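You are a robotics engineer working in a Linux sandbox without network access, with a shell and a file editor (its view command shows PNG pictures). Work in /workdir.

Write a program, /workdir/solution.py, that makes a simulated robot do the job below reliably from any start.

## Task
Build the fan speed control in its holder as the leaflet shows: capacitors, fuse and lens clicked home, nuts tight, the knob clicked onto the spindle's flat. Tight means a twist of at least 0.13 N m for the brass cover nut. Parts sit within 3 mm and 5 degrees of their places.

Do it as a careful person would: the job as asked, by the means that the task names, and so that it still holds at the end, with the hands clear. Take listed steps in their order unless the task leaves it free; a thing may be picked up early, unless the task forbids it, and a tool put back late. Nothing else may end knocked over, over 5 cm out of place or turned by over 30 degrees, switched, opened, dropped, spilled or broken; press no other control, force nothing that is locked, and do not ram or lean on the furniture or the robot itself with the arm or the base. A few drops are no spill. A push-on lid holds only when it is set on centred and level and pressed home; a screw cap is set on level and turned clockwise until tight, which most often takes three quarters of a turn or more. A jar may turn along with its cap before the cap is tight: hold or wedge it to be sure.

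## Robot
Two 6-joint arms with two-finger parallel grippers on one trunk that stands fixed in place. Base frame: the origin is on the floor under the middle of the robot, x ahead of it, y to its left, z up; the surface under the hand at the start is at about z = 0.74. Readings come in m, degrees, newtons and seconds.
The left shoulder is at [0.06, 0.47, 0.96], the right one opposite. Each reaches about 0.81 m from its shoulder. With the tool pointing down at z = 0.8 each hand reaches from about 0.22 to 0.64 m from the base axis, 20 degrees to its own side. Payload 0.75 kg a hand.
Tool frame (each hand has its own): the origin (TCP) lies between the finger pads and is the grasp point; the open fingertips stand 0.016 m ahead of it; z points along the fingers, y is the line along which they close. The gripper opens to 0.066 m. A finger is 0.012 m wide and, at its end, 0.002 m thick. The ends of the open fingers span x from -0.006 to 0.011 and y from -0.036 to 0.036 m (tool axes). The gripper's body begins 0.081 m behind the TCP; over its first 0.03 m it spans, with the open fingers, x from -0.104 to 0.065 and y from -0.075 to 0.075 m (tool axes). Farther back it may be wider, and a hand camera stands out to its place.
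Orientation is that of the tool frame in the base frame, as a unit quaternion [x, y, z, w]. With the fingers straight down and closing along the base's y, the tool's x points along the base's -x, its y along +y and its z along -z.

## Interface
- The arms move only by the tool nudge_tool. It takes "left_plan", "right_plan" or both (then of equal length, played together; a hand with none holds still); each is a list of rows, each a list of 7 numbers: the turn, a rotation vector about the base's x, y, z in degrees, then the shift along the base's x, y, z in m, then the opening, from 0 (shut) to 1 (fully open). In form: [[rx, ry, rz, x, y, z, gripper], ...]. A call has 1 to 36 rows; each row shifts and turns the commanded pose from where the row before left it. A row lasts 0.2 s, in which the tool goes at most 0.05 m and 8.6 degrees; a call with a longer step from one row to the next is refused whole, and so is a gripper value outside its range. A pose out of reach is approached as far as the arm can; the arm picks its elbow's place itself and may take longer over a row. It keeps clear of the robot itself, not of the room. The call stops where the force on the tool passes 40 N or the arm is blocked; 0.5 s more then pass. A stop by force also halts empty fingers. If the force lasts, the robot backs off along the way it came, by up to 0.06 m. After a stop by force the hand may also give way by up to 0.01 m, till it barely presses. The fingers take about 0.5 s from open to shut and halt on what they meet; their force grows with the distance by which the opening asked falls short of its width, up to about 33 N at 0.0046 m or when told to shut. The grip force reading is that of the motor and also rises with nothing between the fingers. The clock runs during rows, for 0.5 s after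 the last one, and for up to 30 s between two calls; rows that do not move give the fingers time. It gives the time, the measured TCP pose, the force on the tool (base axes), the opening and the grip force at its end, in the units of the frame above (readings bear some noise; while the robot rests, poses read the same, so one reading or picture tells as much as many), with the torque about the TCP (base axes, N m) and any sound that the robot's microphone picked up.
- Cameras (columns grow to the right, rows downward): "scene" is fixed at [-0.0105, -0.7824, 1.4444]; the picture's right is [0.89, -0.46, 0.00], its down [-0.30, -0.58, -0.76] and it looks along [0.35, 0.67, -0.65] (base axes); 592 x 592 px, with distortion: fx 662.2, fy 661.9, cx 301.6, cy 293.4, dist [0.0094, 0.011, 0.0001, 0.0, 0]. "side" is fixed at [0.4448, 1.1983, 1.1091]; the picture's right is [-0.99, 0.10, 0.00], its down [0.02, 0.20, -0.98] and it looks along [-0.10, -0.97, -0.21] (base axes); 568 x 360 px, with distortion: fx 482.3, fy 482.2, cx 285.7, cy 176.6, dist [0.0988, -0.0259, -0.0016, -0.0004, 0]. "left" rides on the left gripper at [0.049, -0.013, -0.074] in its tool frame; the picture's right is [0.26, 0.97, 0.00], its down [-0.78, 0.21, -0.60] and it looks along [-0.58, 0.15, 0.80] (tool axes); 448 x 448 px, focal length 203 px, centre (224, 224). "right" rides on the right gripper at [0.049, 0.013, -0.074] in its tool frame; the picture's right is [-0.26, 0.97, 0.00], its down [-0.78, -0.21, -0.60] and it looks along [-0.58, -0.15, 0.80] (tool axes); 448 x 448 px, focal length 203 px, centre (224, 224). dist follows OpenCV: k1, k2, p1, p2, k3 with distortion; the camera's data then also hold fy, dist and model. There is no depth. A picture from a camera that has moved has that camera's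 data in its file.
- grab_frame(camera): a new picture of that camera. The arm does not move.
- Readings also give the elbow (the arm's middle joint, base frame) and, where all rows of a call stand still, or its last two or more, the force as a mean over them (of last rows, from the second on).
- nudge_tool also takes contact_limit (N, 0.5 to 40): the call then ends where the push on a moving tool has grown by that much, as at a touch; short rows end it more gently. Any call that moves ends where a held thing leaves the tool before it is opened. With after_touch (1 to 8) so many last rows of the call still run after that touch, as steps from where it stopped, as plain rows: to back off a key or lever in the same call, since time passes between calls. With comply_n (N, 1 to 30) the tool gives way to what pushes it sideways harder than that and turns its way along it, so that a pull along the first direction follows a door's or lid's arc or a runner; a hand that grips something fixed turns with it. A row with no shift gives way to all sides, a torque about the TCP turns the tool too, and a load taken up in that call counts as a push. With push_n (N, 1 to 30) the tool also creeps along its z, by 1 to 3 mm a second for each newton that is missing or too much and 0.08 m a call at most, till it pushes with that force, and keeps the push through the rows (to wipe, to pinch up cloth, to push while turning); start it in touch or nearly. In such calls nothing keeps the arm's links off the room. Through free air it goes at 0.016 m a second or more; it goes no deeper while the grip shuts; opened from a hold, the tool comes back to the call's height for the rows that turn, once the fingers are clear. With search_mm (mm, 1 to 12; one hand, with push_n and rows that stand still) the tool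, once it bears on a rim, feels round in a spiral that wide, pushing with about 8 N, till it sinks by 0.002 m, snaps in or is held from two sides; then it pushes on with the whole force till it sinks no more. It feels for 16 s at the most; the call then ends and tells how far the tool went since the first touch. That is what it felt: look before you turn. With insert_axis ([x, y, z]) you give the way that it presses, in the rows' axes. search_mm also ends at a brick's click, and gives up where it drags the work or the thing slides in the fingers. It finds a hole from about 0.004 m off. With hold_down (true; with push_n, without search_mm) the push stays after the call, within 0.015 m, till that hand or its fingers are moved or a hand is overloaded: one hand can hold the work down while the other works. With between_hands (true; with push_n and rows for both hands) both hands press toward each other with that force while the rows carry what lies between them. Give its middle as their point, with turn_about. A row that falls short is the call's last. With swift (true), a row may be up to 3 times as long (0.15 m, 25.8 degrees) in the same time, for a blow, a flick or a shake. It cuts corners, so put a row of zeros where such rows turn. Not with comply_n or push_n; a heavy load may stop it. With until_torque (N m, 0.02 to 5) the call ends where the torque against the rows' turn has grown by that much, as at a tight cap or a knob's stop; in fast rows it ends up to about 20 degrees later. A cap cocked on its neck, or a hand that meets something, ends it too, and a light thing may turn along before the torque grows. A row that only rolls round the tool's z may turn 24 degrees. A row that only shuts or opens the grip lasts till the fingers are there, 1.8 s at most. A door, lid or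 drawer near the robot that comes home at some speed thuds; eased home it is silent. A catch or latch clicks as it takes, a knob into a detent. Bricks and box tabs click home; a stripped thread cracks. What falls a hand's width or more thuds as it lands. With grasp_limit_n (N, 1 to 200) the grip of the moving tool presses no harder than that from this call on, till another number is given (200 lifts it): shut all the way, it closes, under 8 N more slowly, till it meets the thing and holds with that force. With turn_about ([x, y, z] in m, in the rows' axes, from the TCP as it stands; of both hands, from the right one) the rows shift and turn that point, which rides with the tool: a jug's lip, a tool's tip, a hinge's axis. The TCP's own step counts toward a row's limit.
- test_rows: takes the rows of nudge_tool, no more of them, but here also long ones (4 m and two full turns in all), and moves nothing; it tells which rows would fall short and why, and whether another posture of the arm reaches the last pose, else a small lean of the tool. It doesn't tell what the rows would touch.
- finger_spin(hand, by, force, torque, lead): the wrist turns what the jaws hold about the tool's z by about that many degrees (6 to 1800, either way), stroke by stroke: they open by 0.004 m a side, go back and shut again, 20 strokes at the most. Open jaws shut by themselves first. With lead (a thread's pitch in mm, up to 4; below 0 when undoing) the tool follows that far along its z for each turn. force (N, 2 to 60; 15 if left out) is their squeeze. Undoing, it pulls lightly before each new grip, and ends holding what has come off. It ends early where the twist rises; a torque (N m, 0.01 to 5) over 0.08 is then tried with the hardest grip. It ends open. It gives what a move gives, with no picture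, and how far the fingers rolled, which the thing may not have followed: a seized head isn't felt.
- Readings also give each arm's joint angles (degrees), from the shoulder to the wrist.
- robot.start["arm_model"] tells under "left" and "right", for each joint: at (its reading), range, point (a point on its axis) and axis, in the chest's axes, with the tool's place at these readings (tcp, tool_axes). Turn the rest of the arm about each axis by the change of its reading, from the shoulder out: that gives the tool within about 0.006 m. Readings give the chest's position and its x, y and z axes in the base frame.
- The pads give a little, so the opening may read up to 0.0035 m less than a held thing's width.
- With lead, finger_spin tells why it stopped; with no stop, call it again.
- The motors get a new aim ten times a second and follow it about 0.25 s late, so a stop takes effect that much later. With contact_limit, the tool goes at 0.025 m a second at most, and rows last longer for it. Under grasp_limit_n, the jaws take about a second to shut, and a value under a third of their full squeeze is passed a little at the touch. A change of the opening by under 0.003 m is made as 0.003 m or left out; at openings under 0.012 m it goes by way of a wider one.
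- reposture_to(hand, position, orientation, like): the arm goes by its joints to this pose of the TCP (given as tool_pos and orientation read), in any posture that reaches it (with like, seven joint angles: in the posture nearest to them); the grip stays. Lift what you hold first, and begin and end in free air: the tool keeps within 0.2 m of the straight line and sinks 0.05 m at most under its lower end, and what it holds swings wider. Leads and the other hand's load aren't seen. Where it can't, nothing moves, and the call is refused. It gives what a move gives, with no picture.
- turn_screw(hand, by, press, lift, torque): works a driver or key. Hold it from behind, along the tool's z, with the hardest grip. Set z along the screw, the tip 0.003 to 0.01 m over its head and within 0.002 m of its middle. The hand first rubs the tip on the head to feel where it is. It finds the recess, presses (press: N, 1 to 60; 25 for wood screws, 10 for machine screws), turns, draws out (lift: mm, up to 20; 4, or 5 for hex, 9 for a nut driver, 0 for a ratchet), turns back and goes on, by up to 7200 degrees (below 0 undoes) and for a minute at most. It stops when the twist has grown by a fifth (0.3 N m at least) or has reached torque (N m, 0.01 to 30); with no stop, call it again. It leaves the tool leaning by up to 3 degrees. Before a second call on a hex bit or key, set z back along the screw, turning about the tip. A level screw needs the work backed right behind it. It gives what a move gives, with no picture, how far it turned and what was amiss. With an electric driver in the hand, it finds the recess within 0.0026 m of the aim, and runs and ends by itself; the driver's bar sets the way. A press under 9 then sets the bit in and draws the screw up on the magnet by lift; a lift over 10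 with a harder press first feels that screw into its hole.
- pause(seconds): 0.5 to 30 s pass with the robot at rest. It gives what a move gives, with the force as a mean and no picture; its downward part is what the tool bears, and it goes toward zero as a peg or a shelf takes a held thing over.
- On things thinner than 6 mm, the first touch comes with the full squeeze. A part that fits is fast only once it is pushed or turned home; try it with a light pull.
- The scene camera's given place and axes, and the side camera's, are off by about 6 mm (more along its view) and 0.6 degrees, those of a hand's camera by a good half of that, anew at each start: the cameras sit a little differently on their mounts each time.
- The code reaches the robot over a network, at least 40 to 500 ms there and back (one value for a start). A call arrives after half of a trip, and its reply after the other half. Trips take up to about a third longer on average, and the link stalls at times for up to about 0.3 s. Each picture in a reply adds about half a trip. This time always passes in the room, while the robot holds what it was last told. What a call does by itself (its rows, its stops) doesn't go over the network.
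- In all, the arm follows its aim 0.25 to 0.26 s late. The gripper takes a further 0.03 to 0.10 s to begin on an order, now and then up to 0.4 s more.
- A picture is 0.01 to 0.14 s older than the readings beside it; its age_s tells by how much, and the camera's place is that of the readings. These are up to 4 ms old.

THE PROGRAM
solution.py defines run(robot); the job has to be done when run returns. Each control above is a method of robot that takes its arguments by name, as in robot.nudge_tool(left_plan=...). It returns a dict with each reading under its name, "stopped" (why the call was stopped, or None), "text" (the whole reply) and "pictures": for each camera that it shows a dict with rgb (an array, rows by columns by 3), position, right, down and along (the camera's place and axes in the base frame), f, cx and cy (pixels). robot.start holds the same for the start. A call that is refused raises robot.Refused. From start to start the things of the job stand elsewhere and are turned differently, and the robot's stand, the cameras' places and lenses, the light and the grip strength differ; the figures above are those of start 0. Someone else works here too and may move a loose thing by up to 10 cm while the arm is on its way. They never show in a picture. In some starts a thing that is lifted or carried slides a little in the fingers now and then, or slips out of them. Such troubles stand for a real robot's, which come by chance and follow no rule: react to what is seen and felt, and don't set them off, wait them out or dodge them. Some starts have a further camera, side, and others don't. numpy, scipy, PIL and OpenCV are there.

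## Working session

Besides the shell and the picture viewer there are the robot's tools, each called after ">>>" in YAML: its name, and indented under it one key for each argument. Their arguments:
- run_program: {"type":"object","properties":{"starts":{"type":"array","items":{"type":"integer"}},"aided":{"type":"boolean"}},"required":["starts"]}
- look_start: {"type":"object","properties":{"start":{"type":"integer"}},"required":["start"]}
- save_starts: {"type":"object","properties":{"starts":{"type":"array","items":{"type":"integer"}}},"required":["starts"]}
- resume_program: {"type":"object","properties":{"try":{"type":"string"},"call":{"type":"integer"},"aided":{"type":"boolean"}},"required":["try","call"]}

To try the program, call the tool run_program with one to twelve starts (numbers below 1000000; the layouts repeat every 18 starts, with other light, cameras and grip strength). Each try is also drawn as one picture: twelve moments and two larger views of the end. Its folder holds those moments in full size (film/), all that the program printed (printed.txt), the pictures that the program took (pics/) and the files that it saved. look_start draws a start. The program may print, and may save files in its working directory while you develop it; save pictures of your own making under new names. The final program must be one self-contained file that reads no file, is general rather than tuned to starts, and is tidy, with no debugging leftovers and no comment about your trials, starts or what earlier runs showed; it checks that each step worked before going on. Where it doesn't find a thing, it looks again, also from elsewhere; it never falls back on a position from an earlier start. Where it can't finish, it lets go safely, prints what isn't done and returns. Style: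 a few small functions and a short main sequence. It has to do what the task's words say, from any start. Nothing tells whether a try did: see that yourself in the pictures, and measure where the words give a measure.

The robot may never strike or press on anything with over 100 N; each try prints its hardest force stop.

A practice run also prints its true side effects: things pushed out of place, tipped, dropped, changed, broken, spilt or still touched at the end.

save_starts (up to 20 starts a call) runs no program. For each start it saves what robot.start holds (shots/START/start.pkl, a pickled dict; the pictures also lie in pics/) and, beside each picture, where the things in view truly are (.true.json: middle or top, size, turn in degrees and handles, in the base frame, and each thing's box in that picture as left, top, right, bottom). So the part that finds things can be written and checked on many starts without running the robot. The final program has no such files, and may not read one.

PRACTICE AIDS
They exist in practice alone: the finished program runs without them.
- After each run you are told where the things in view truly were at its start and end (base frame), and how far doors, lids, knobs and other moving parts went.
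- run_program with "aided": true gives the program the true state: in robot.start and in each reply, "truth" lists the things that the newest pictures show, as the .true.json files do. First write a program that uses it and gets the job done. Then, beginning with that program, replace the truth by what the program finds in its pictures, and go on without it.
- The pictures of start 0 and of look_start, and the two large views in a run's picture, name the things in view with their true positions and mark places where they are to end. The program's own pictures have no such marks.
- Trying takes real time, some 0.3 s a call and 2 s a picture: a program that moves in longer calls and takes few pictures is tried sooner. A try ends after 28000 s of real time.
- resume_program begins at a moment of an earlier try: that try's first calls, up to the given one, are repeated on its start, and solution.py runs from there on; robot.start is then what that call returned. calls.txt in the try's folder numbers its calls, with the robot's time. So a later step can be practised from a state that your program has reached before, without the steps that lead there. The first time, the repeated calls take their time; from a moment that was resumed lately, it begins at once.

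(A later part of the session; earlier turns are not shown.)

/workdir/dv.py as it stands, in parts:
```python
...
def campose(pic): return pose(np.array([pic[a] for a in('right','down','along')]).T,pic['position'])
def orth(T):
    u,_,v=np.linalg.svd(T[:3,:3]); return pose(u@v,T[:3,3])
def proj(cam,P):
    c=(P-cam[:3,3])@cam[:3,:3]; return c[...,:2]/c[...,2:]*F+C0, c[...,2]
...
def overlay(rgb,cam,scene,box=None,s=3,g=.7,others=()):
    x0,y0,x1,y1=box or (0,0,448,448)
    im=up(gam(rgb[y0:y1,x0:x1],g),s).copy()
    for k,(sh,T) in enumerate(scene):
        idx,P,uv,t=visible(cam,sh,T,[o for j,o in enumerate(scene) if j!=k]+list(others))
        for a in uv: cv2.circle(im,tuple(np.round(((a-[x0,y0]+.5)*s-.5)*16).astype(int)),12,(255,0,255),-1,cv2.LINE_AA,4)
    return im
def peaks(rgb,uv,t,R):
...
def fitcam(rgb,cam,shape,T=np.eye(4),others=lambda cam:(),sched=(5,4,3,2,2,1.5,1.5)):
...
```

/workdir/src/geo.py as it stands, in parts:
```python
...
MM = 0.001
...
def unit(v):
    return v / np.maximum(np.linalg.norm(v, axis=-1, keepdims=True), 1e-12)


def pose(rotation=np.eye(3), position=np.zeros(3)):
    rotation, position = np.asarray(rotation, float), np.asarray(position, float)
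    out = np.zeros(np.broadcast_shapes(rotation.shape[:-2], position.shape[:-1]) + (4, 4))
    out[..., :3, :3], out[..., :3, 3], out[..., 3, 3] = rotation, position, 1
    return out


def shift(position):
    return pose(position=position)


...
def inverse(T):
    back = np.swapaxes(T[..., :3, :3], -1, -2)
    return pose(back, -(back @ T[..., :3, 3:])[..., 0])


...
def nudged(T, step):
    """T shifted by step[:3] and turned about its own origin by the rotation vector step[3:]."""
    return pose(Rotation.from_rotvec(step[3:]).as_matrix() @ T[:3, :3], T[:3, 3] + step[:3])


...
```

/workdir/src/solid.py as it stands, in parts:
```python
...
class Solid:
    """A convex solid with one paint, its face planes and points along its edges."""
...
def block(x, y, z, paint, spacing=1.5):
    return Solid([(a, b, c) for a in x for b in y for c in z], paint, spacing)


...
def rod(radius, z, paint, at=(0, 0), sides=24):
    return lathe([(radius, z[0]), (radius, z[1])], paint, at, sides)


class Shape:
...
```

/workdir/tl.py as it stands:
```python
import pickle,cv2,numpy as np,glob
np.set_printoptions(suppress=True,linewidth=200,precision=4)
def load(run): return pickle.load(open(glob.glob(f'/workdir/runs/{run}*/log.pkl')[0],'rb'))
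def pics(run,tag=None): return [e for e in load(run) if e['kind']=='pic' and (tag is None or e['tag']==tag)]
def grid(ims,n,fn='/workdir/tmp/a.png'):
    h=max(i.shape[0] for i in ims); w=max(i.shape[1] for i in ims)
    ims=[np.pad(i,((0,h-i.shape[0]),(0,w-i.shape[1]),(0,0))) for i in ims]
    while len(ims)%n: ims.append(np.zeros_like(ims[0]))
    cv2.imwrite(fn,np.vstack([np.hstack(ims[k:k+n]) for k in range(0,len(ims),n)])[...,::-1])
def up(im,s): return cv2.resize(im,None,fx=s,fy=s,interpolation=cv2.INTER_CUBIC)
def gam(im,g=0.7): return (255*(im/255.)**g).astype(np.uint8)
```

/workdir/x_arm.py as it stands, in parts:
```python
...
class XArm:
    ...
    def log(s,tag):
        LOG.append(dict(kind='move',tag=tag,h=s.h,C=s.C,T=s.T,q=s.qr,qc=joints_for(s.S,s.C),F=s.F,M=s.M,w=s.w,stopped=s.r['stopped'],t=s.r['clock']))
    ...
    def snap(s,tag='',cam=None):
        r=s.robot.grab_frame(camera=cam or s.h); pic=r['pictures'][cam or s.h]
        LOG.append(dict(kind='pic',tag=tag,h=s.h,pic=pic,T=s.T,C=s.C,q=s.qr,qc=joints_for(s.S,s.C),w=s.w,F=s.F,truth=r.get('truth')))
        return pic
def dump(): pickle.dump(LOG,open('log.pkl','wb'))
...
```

View /workdir/tmp/a.png

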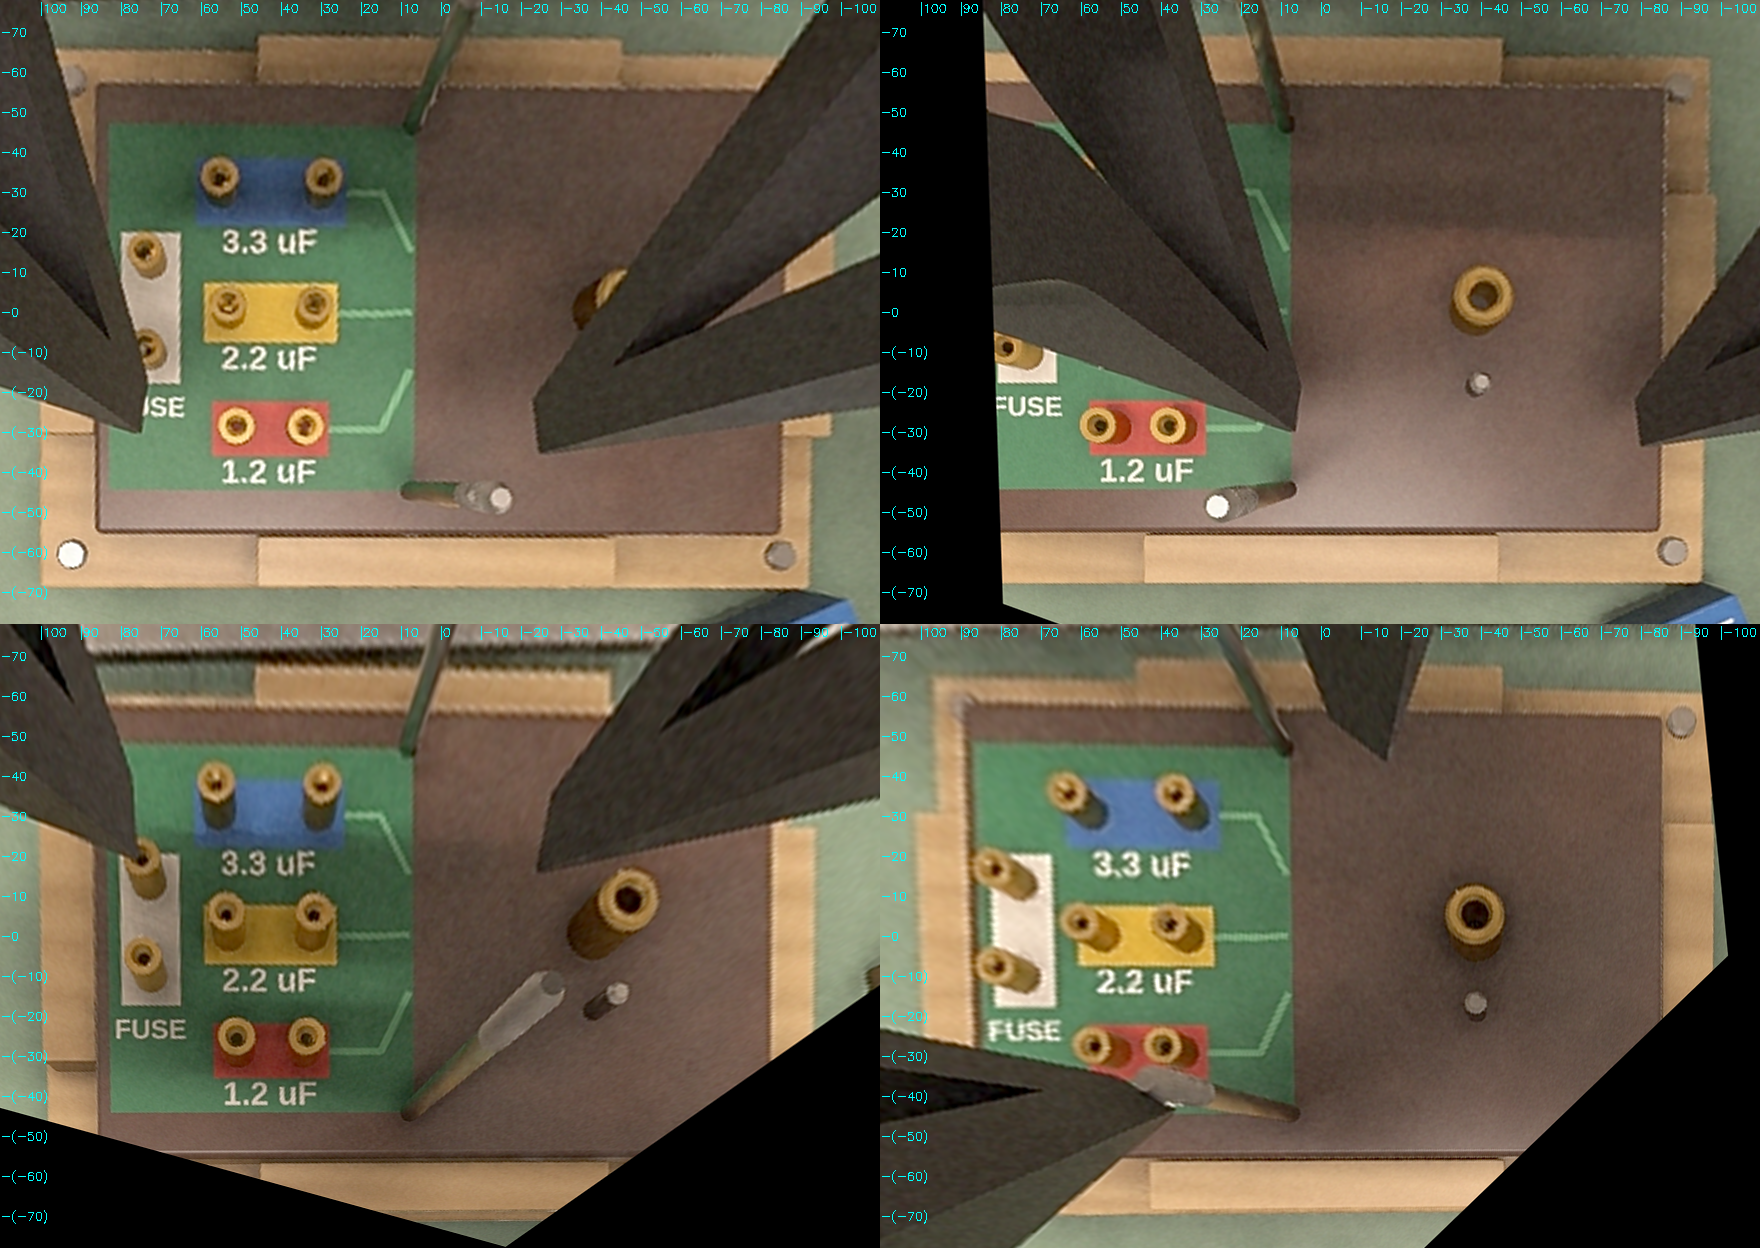

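View /workdir/tmp/b.png

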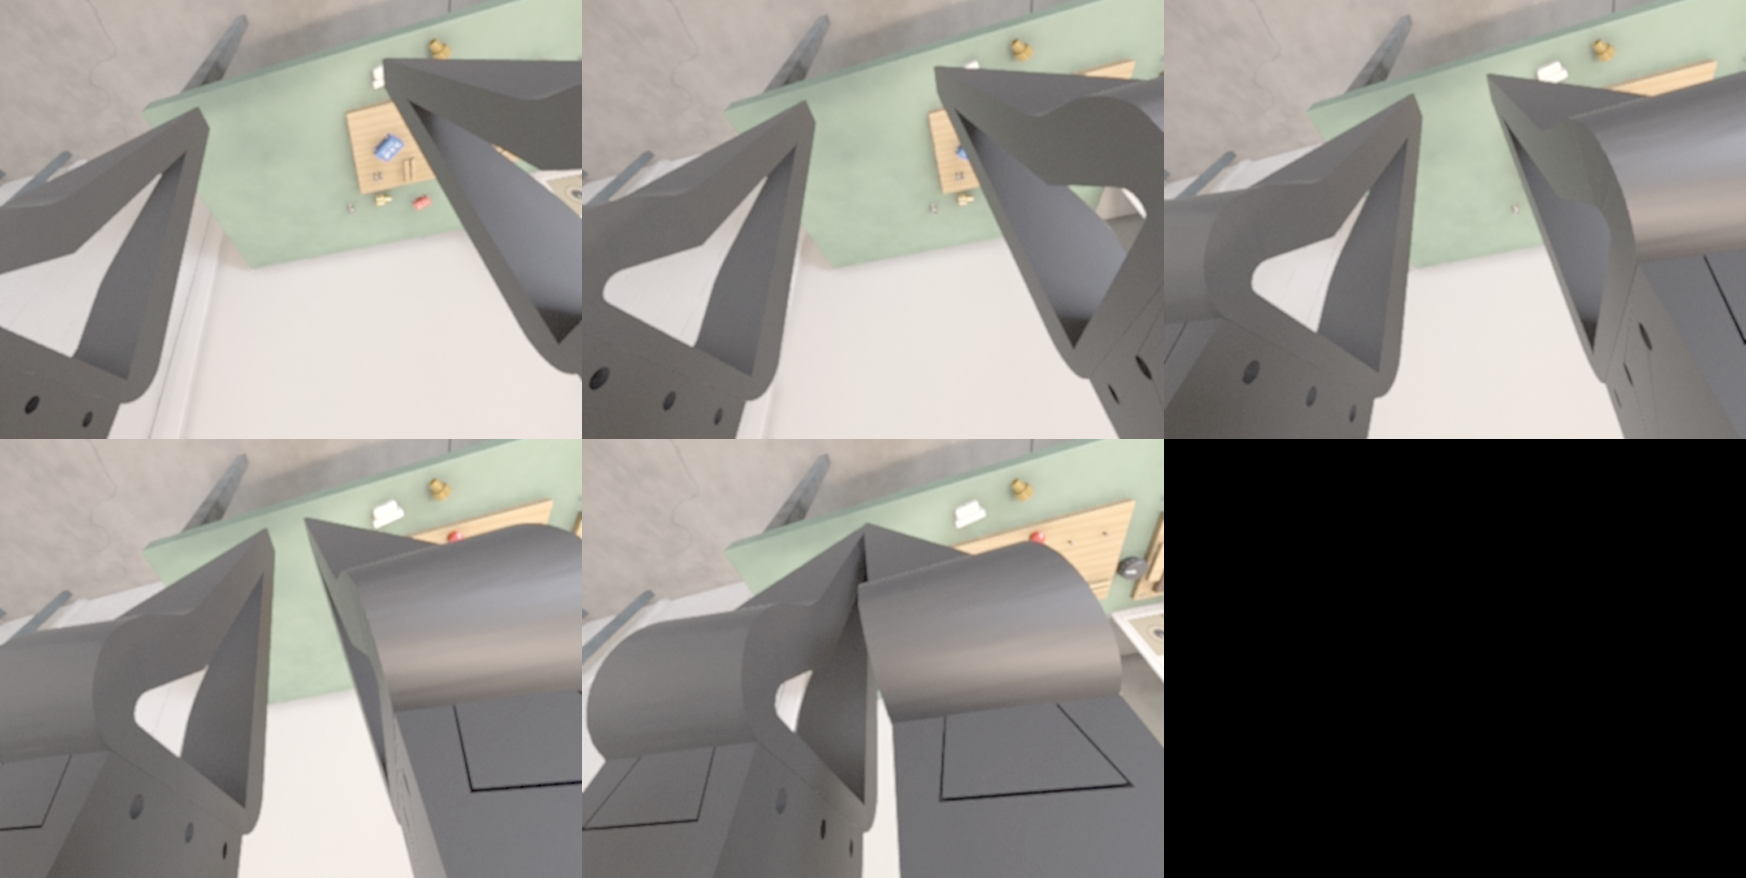

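```bash
cd /workdir; python3 -c "
from dv import *
F=[e for e in pics('005_start0','finger') if e['h']=='right']
ims=[]
for e in (F[0],F[2],F[3],F[4]):
    im=up(gam(e['pic']['rgb'],.4)[130:],2).copy(); ims.append(im)
grid(ims,2)
for h in ('left','right'):
  for r in ('005_start0','005_start13'):
    e=[e for e in pics(r,'finger') if e['h']==h][0]; print(inverse(e['T'])@campose(e['pic']))
"
```

```text
[[ 0.255  -0.7763 -0.5764  0.048 ]
 [ 0.9669  0.2041  0.1526 -0.0132]
 [-0.0009 -0.5963  0.8028 -0.0741]
 [ 0.      0.      0.      1.    ]]
[[ 0.2551 -0.7756 -0.5773  0.0482]
 [ 0.9669  0.2052  0.1517 -0.0126]
 [ 0.0008 -0.5969  0.8023 -0.0743]
 [ 0.      0.      0.      1.    ]]
[[-0.258  -0.7756 -0.5761  0.0491]
 [ 0.9662 -0.2081 -0.1522  0.0131]
 [-0.0019 -0.5959  0.8031 -0.0737]
 [ 0.      0.      0.      1.    ]]
[[-0.2556 -0.7762 -0.5764  0.0491]
 [ 0.9668 -0.2049 -0.1528  0.0124]
 [ 0.0005 -0.5963  0.8027 -0.0734]
 [ 0.      0.      0.      1.    ]]
```

View /workdir/tmp/a.png

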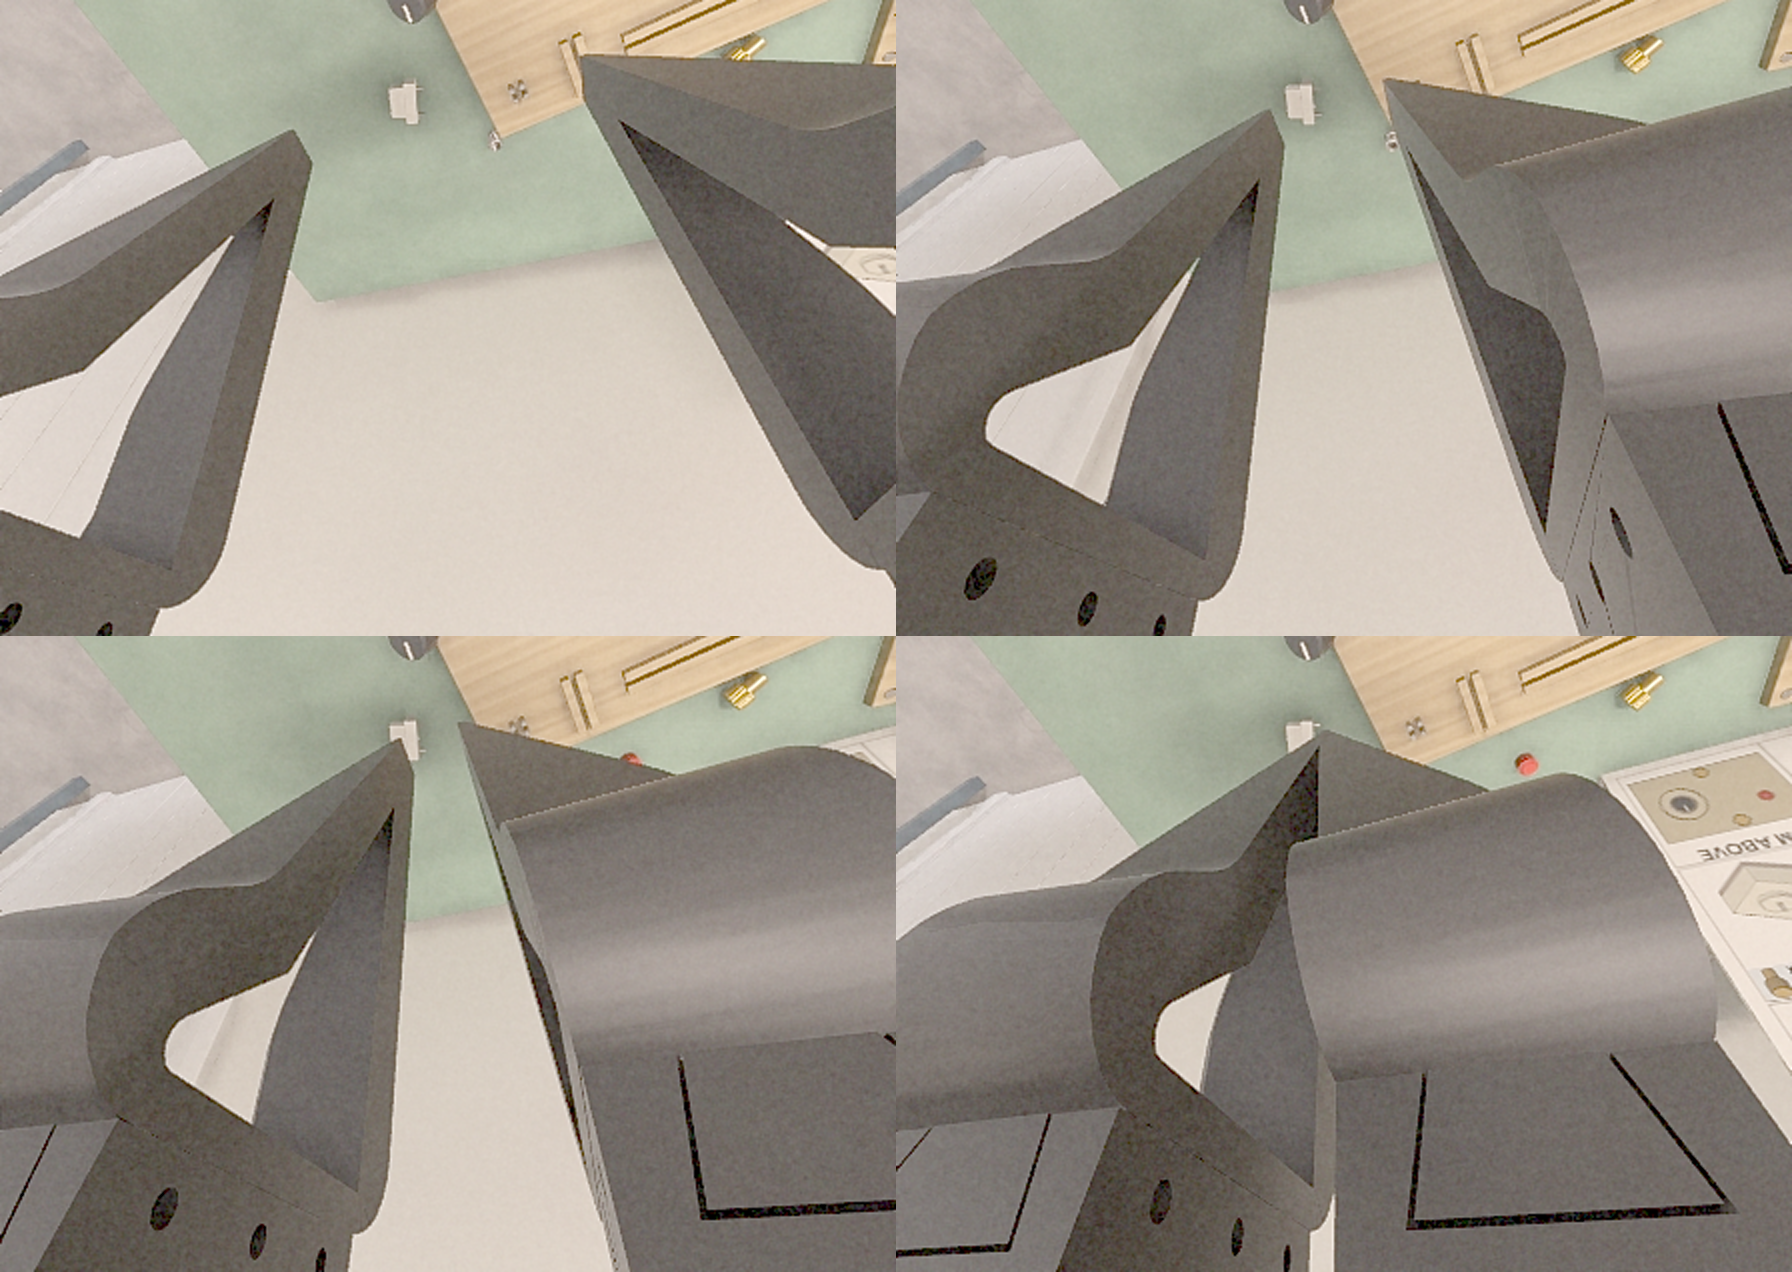

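```bash
cd /workdir; cat > fb.py <<'EOF'
from dv import *
from scipy.optimize import least_squares
W=[65.9,25.9,12.9,0]
far=dict(A={0:(294,130),1:(1271,110),2:(402,738),3:(1325,731)},B={0:(312,163),1:(1284,144),2:(413,773)},H={0:(273,199),1:(1259,180),2:(393,808)},K={0:(172,567),1:(1204,557),2:(358,1190),3:(1312,1185)},N={0:(84,370),1:(1133,344),2:(288,972),3:(1252,964)},M={0:(75,288),1:(1122,257),2:(272,880),3:(1238,868)},E={0:(159,608),1:(1198,600),2:(353,1233),3:(1308,1229)},R={1:(897,405),2:(87,1025),3:(1090,1005)},S={2:(118,1117),3:(1120,1108)},Q={0:(215,575),1:(1236,570),2:(380,1210)})
near=dict(A={0:(581,55),1:(1384,78),2:(458,722)},B={0:(584,92)},H={0:(619,120),1:(1406,146)},K={0:(854,519),1:(1546,533)},M={0:(800,128),1:(1464,180)},N={1:(1490,288)},S={1:(1606,413),2:(568,1060),3:(1336,1080)},T={1:(1492,166),2:(500,822),3:(1292,843)},U={2:(790,747),3:(1560,773)},V={3:(1716,1040),2:(930,1030)},E={0:(884,568),1:(1563,580)})
names=sorted({*far,*near})
e=[e for e in pics('005_start0','finger') if e['h']=='right'][0]; M0=orth(inverse(e['T'])@campose(e['pic']))
def res(x):
    cam=nudged(M0,np.r_[0,x[0]*MM,0,np.radians(x[1:4])]); r=list(x[1:4]/.3)
    Xs=dict(zip(names,x[4:].reshape(-1,3)))
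    for sg,D in((-1,far),(1,near)):
        for n,o in D.items():
            for k,p in o.items():
                uv=(np.array(p)-[896*(k%2),636*(k//2)]+.5)/2-.5+[0,130]
                P=Xs[n]*[1,sg,1]+[0,sg*W[k]/2,0]
                r+=list(proj(cam,P*MM)[0]-uv)
    return np.array(r)
s=least_squares(res,np.r_[0,0,0,0,np.tile([10,1,-20.],len(names))],loss='soft_l1')
print(s.x[:4],np.abs(s.fun).mean())
for n,v in zip(names,s.x[4:].reshape(-1,3)): print(n,v.round(1))
EOF
python3 fb.py
```

```text
[ 0.0084  0.0116  0.     -0.1038] 0.8275317104758932
A [14.3  0.1 10.9]
B [ 4.8  0.4 11.2]
E [-11.7   7.3 -64.2]
H [ 8.5  1.7 -8.2]
K [-10.7   6.9 -60.6]
M [ 24.1   5.6 -42.4]
N [ 16.5   5.8 -48.7]
Q [-23.    9.2 -59.6]
R [ 32.4   5.3 -62.1]
S [ 26.4   6.9 -64.5]
T [ 33.4   5.6 -52.8]
U [ 35.   22.  -53.7]
V [ 15.5  30.3 -60.5]
```

```bash
cd /workdir; cat > fb2.py <<'EOF'
from dv import *
from scipy.optimize import least_squares
def mount(h):
    s=1 if h=='right' else -1
    return orth(pose([[-.256*s,-.776,-.5765],[.9667,-.2055*s,-.1525*s],[0,-.596,.803]],[.049,.013*s,-.074]))
groups=[]
for r in ('005_start0','005_start5','005_start9','005_start13'):
    for h in ('left','right'):
        groups.append((h,[(e['pic']['rgb'],e['w']) for e in pics(r,'finger') if e['h']==h][:3]))
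for i in range(1,18):
    d=pickle.load(open(f'shots/{i}/start.pkl','rb'))
    if i in (5,9,13): continue
    for h in ('left','right'): groups.append((h,[(d['pictures'][h]['rgb'],.0659)]))
# xa, xb, zt, ya(outer at tip), Mx,My (z=-40), Qx,Qy (z=-55), yin
g=np.array([8.,-1.5,15,.8,20,18,-22,7,0.2])
def lines(g):
    xa,xb,zt,ya,Mx,My,Qx,Qy,yi=g
    return [((xa,ya,zt),(Mx,My,-40),.03,.7,24),((xb,yi,zt),(Qx,Qy,-55),.03,.8,24),((xa,yi,zt),(xb,yi,zt),.2,.8,6)]
def pts(g,w):
    P=[];D=[]
    for sg in(-1,1):
        for a,b,u0,u1,n in lines(g):
            a,b=[(np.array(v)*[1,sg,1]*MM+[0,sg*w/2,0]) for v in (a,b)]
            P.append(a+(b-a)*np.linspace(u0,u1,n)[:,None]); D.append(np.tile(unit(b-a)*.0015,(n,1)))
    return np.vstack(P),np.vstack(D)
off=np.zeros((len(groups),6))
def cam(k,o): return nudged(mount(groups[k][0]),np.r_[o[:3]*MM,np.radians(o[3:])])
# coarse
for k,(h,ims) in enumerate(groups):
    rgb,w=ims[0]; L=cv2.GaussianBlur(np.log(rgb.mean(2)+10).astype(np.float32),(0,0),1.5); P,D=pts(g,w); best=[]
    for o in np.mgrid[-9:10:1.5,-9:10:1.5,-9:10:3].reshape(3,-1).T:
        c=cam(k,np.r_[o,0,0,0]); uv=proj(c,P)[0]; t=unit(proj(c,P+D)[0]-uv); n=np.c_[-t[:,1],t[:,0]]
        sg=np.repeat([1,-1,-1,-1,1,1],[24,24,6,24,24,6])[:,None]
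        f=lambda u: L[u[:,1].round().clip(0,447).astype(int),u[:,0].round().clip(0,447).astype(int)]
        best.append((np.clip(f(uv+2*n*sg)-f(uv-2*n*sg),-.5,.5).sum(),*o))
    off[k,:3]=max(best)[1:]
for R in (8,6,4,3,2,1.5):
    obs=[]
    for k,(h,ims) in enumerate(groups):
        for rgb,w in ims:
            P,D=pts(g,w); c=cam(k,off[k]); uv=proj(c,P)[0]; t=proj(c,P+D)[0]-uv
            n,s,wt=peaks(rgb,uv,t,R); wt=wt*(np.abs(uv-C0)<218).all(1); obs.append((k,w,uv+n*s[:,None],n,np.sqrt(wt)))
    def res(x):
        o=x[9:].reshape(-1,6); cs=[cam(k,o[k]) for k in range(len(o))]
        return np.concatenate([((proj(cs[k],pts(x[:9],w)[0])[0]-u)*n).sum(1)*wt for k,w,u,n,wt in obs]+[(o/[4,4,4,.3,.3,.3]).ravel()*.5])
    s=least_squares(res,np.r_[g,off.ravel()],loss='cauchy',f_scale=R/3,max_nfev=5)
    g=s.x[:9]; off=s.x[9:].reshape(-1,6); print(R,g.round(2),np.median(np.abs(s.fun)))
print(off.round(1)); print(off.mean(0),off.std(0))
EOF
time python3 fb2.py
```

```text
8 [  8.23  -1.65  12.55   1.84  20.56  19.58 -22.64   6.22   0.65] 0.3764558949408387
6 [  8.87  -0.81  10.2    2.48  19.51  22.83 -23.74   6.38   0.07] 0.141451611545939
4 [  8.9   -0.81  10.23   2.5   19.52  22.84 -23.75   6.36   0.08] 0.13330240153529288
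3 [  8.9   -0.81  10.23   2.5   19.52  22.84 -23.75   6.36   0.08] 0.13428913429378808
2 [  8.9   -0.81  10.23   2.5   19.52  22.84 -23.75   6.36   0.08] 0.13242204114795425
1.5 [  8.85  -0.79  10.2    2.47  19.47  22.92 -23.77   6.34   0.08] 0.11187708324909065
[[ -0.9  -0.3  -5.4  -0.2   1.1  -0.4]
 [ -5.1   1.1  -0.9   0.1   0.    0.3]
 [  7.5   0.8 -12.    0.1  -0.3  -0.1]
 [  2.   -1.   -3.4   0.1   0.3  -0.1]
 [ -6.    0.6   0.2   0.1  -0.    0.2]
 [ -1.4  -0.7  -4.2  -0.5   0.2   0.3]
 [ -0.7   1.1  -4.8  -0.1   0.3  -0.6]
 [ -5.1  -1.3  -2.3   0.    0.1   0.3]
 [ -0.1   2.5  -5.2   0.   -0.1   0.1]
 [  3.5   0.3 -10.2   0.3  -0.1  -0.2]
 [ -2.1  -1.3  -3.6   0.3  -0.1   0.1]
 [  5.5   1.7  -8.6  -0.3   0.2  -0. ]
 [ -3.2  -0.9   0.7  -0.2  -0.    0. ]
 [ -3.6  -0.5  -4.4  -0.1  -0.6   0.2]
 [  1.5   1.7  -8.6  -0.   -0.1   0. ]
 [  1.7   0.5  -2.9   0.1   0.    0.2]
 [  6.4  -1.9  -7.   -0.2  -0.1  -0.2]
 [  5.6  -1.4  -4.6  -0.4   0.3   0.1]
 [ -0.6   1.6  -4.   -0.   -0.2  -0.2]
 [  6.1  -1.3  -3.5   0.3   0.2  -0.9]
 [  3.1  -0.9  -8.1   0.4   0.3  -0. ]
 [ -0.5  -1.1  -4.3  -0.1  -0.    0.1]
 [  1.8  -1.3  -7.9   0.4   0.   -0.4]
 [  1.    2.5  -3.6  -0.2  -0.2   0.5]
 [ -2.9   5.    7.9  -0.4  -0.2   1.4]
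 [  2.5   0.1  -7.6  -0.2   0.1  -0.1]
 [ -0.2  -1.3  -4.1   0.4  -0.    0.1]
 [ -1.5  -3.8  -3.2  -0.2  -0.2   0.5]
 [ -0.5  -0.8  -8.6   0.1  -0.4  -0.3]
 [  3.6   0.3 -10.2   0.1  -0.1   0.3]
 [ -0.2  -1.   -2.4   0.3  -0.1  -0.2]
 [  2.7   3.6  -7.7  -0.2   0.2  -0.2]
 [ -0.2   0.4  -2.8   0.1  -0.   -0.1]
 [ -1.8  -0.2  -7.2  -0.1  -0.   -0. ]
 [  2.    0.3  -3.    0.1   0.   -0.2]
 [  0.    0.2  -0.2   0.3   0.1  -0.3]]
[ 0.5605  0.0877 -4.6589  0.0143  0.0109  0.0035] [3.2732 1.6442 3.6819 0.2424 0.2618 0.3624]
real	0m42.571s
user	0m45.159s
sys	0m0.348s
```

```bash
cd /workdir; cat >> dv.py <<'EOF'
TABLE,WOOD,BROWN,BOARD,RED,YELLOW,BLUE,WHITE,BRASS,STEEL,BLACK,CREAM,FINGER=range(13)
def mount(h):
    s=1 if h=='right' else -1
    return orth(pose([[-.256*s,-.776,-.5765],[.9667,-.2055*s,-.1525*s],[0,-.596,.803]],[.049,.013*s,-.074]))
def finger(sg,m=0):
    blade=[(8.25+m,.1-m,15.5+m),(-1.4-m,.1-m,15.5+m),(8.25+m,2.5+m,15.5+m),(-1.4-m,2.5+m,15.5+m),(19+m,4.6-m,-35),(19+m,23+m,-35),(-24.4-m,6.3-m,-50),(-24.4-m,25+m,-50),(19,6,-58),(19,28,-58)]
    knuckle=[(x,y,z) for y in (5-m,30+m) for x,z in ((18,-34),(28+m,-46),(29+m,-55),(22,-62),(22,-81),(-20,-81),(-20,-60),(-26-m,-55))]
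    return Shape([Solid(np.array(p)*[1,sg,1],FINGER) for p in (blade,knuckle)])
FM=[finger(-1,1.5),finger(1,1.5)]; F0=[finger(-1),finger(1)]
def fingers(T,w,FF=FM): return [(FF[0],T@shift(-Y*w/2)),(FF[1],T@shift(Y*w/2))]
EOF
cat > bb.py <<'EOF'
from dv import *
G=dict(px0=-45,px1=45,py0=7,py1=83,cx=29,cy=42.5,pm=1.5,fy=72.5,fpx=18.5,fpy=8,sr=4.3,sh=7,sb=12.5,sy=10.5,sre=8.5,sf=11.5,by=-39,br=7,bh=9,bi=3.3,kx=-18.5,kr=2.2,kh=6,tx=45,ty=8,tr=2.3,tr2=3,tz=40,th=50,pz=-9,hx=68,hy=98,hz=-19,fx0=56,fl=45,fz=-1,ey0=86,el=30,bx=55,bw=85)
def spec(g):
    globals().update(g)
    S=[('b',(-bx,bx),(-bw,bw),(pz,0),BROWN),('b',(px0,px1),(py0,py1),(-.1,.02),BOARD)]
    for x,w,t,s,p in((cx,17,7,sb,BLUE),(0,15,6,sy,YELLOW),(-cx,13,5.5,sre,RED)):
        S.append(('b',(x-t-pm,x+t+pm),(cy-w-pm,cy+w+pm),(-.1,.04),p))
        for k in(-1,1): S.append(('r',(x-sr,x+sr),(cy+k*s-sr,cy+k*s+sr),(0,sh),BRASS))
    S.append(('b',(-fpx,fpx),(fy-fpy,fy+fpy),(-.1,.04),WHITE))
    for k in(-1,1):
        S.append(('r',(k*sf-sr,k*sf+sr),(fy-sr,fy+sr),(0,sh),BRASS))
        S.append(('r',(k*tx-tr,k*tx+tr),(ty-tr,ty+tr),(0,tz),STEEL))
        S.append(('r',(k*tx-tr2,k*tx+tr2),(ty-tr2,ty+tr2),(tz,th),STEEL))
        S.append(('b',sorted((k*fx0,k*hx)),(-fl,fl),(pz,fz),WOOD)); S.append(('b',(-el,el),sorted((k*ey0,k*hy)),(pz,fz),WOOD))
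    S+=[('r',(-br,br),(by-br,by+br),(0,bh),BRASS),('r',(-bi,bi),(by-bi,by+bi),(bh-1,bh+.03),BLACK),('r',(kx-kr,kx+kr),(by-kr,by+kr),(0,kh),STEEL),('b',(-hx,hx),(-hy,hy),(hz,pz),WOOD)]
    return S
def build(S): return Shape([block(x,y,z,p) if k=='b' else rod((x[1]-x[0])/2,z,p,(np.mean(x),np.mean(y))) for k,x,y,z,p in S])
def bundle(G,spec,views,fixed,sched=(4,3,3,2,2,1.5,1.5),prior=3.):
    names=[n for n in G if n not in fixed]; G=dict(G)
    for R in sched:
        S=spec(G); sh=build(S); B=np.array([s[1:4] for s in S],float)
        dB=np.array([np.array([s[1:4] for s in spec({**G,n:G[n]+1})],float)-B for n in names])
        H=np.eye(len(names))/prior**2*.1; b=np.zeros(len(names)); rs=[]
        for v in views:
            v['cam'],(idx,P,uv,n,r,w)=fitcam(v['rgb'],v['cam'],sh,others=v['occ'],sched=(R,))
            cam=v['cam']; o=sh.owner[idx]; u=(P/MM-B[o,:,0])/(B[o,:,1]-B[o,:,0]); uv=proj(cam,P)[0]
            D=np.array([((proj(cam,P+e*1e-5)[0]-uv)*n).sum(1)/1e-5*MM for e in np.eye(3)]).T
            Jg=((dB[:,o,:,0]*(1-u)+dB[:,o,:,1]*u)*D).sum(2).T
            Jc=np.array([((proj(nudged(cam,e*1e-5),P)[0]-uv)*n).sum(1)/1e-5 for e in np.eye(6)]).T
            w=w/(1+(r/(R/3))**2); Jg=Jg-Jc@np.linalg.solve(Jc.T@(Jc*w[:,None]),Jc.T@(Jg*w[:,None]))
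            H+=Jg.T@(Jg*w[:,None]); b+=Jg.T@(w*r); rs.append(np.median(np.abs(r[w>.1])))
        d=np.linalg.solve(H,b)
        for n,x in zip(names,d): G[n]+=x
    print(np.round(rs,2)); print({n:round(float(v),2) for n,v in G.items()}); return G
if __name__=='__main__':
    P=pics('004','base')[-6:]
    cams=[orth(pose(R,t*MM)) for R,t in pickle.load(open('tmp/cams0.pkl','rb'))]
    Mt=nudged(mount('right'),np.r_[-5.7*MM,1.1*MM,4.4*MM,0,0,0])
    views=[dict(rgb=e['pic']['rgb'],cam=c,occ=lambda c:fingers(c@inverse(Mt),.0659)) for e,c in zip(P,cams)]
    G=bundle(G,spec,views,('bx','bw'),sched=(5,4,3,3,2,2,1.5,1.5,1.5))
    pickle.dump((G,[v['cam'] for v in views]),open('tmp/g1.pkl','wb'))
    sh=build(spec(G))
    grid([overlay(v['rgb'],v['cam'],[(sh,np.eye(4))]+fingers(v['cam']@inverse(Mt),.0659,F0),(0,0,448,340),2) for v in views[:4]],2)
EOF
time python3 bb.py
```

```text
Traceback (most recent call last):
  File "/workdir/bb.py", line 40, in <module>
    G=bundle(G,spec,views,('bx','bw'),sched=(5,4,3,3,2,2,1.5,1.5,1.5))
  File "/workdir/bb.py", line 28, in bundle
    Jg=((dB[:,o,:,0]*(1-u)+dB[:,o,:,1]*u)*D).sum(2).T
         ~~~~~~~~~~~^^~~~~
ValueError: operands could not be broadcast together with shapes (1849,38,3) (1849,3) 

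real	0m0.833s
user	0m0.932s
sys	0m0.085s
```

View /workdir/tmp/a.png

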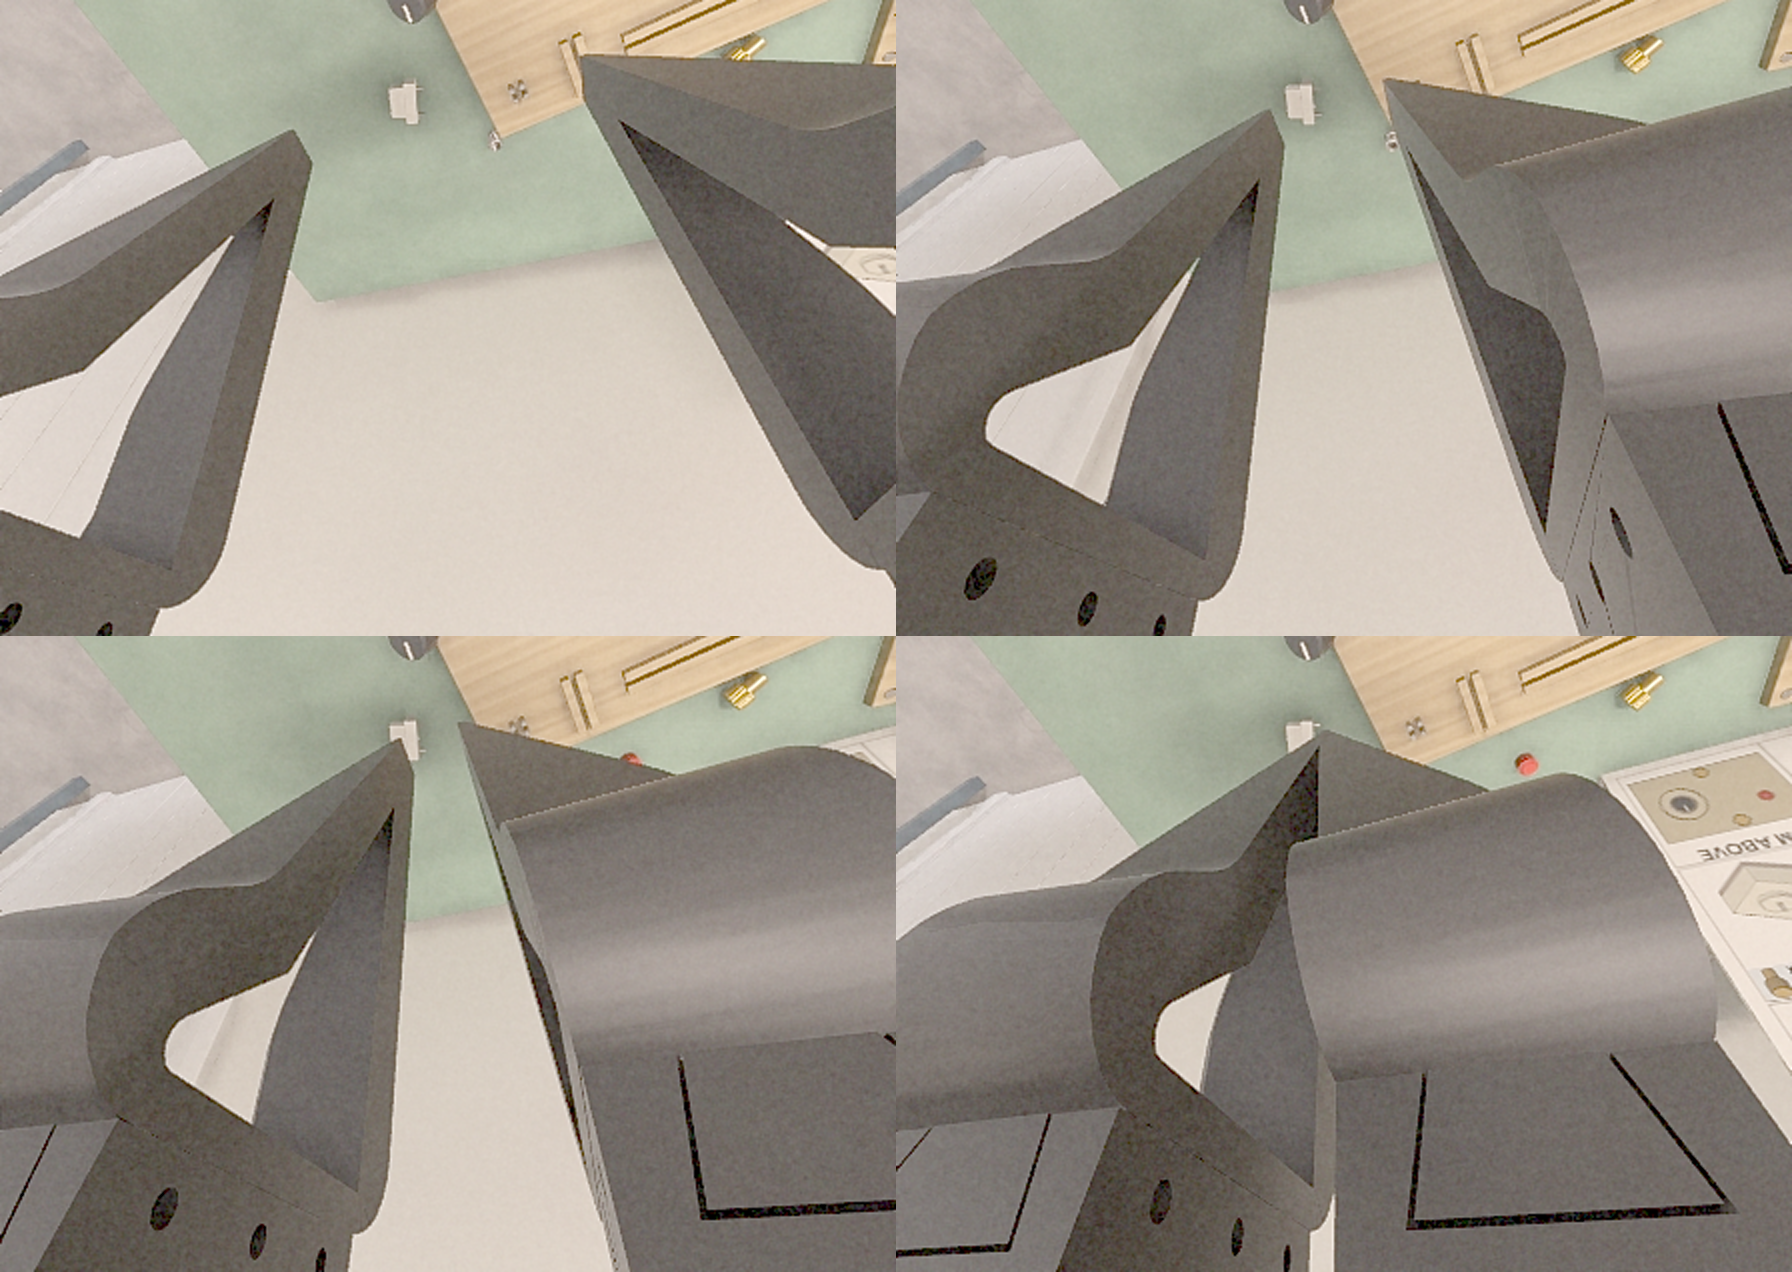

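```bash
cd /workdir; sed -i 's/dB\[:,o,:,0\]/dB[...,0][:,o]/; s/dB\[:,o,:,1\]/dB[...,1][:,o]/' bb.py; time python3 bb.py
```

```text
[0.33 0.26 0.24 0.26 0.25 0.27]
{'px0': -43.66, 'px1': 45.23, 'py0': 7.32, 'py1': 81.62, 'cx': 28.68, 'cy': 42.39, 'pm': 1.24, 'fy': 71.49, 'fpx': 17.77, 'fpy': 7.12, 'sr': 4.07, 'sh': 7.05, 'sb': 12.06, 'sy': 10.04, 'sre': 8.04, 'sf': 11.01, 'by': -38.22, 'br': 6.43, 'bh': 10.12, 'bi': 3.31, 'kx': -18.78, 'kr': 2.25, 'kh': 6.92, 'tx': 43.93, 'ty': 8.14, 'tr': 2.11, 'tr2': 2.36, 'tz': 36.73, 'th': 48.82, 'pz': -2.24, 'hx': 67.72, 'hy': 98.68, 'hz': -2.03, 'fx0': 55.72, 'fl': 44.83, 'fz': -2.13, 'ey0': 85.33, 'el': 29.77, 'bx': 55.0, 'bw': 85.0}
real	0m2.766s
user	0m4.591s
sys	0m0.192s
```

```bash
cd /workdir; sed -i "s/pz=-9,hx=68,hy=98,hz=-19/pz=-10,hx=68,hy=98,hz=-20/; s/fz=-1,/fz=-2,/; s/('bx','bw'),sched/('bx','bw','pz','hz'),sched/" bb.py; time python3 bb.py
```

```text
[0.32 0.28 0.26 0.32 0.28 0.28]
{'px0': -43.64, 'px1': 45.31, 'py0': 7.14, 'py1': 81.57, 'cx': 28.65, 'cy': 42.2, 'pm': 1.25, 'fy': 71.36, 'fpx': 17.67, 'fpy': 7.13, 'sr': 4.08, 'sh': 7.05, 'sb': 12.06, 'sy': 10.04, 'sre': 8.04, 'sf': 11.04, 'by': -38.31, 'br': 6.41, 'bh': 10.18, 'bi': 3.3, 'kx': -18.74, 'kr': 2.26, 'kh': 6.93, 'tx': 43.84, 'ty': 7.94, 'tr': 2.14, 'tr2': 2.42, 'tz': 36.9, 'th': 48.64, 'pz': -10.0, 'hx': 67.75, 'hy': 98.6, 'hz': -20.0, 'fx0': 55.7, 'fl': 44.73, 'fz': -2.15, 'ey0': 85.3, 'el': 29.64, 'bx': 55.0, 'bw': 85.0}
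real	0m3.841s
user	0m5.975s
sys	0m0.163s
```

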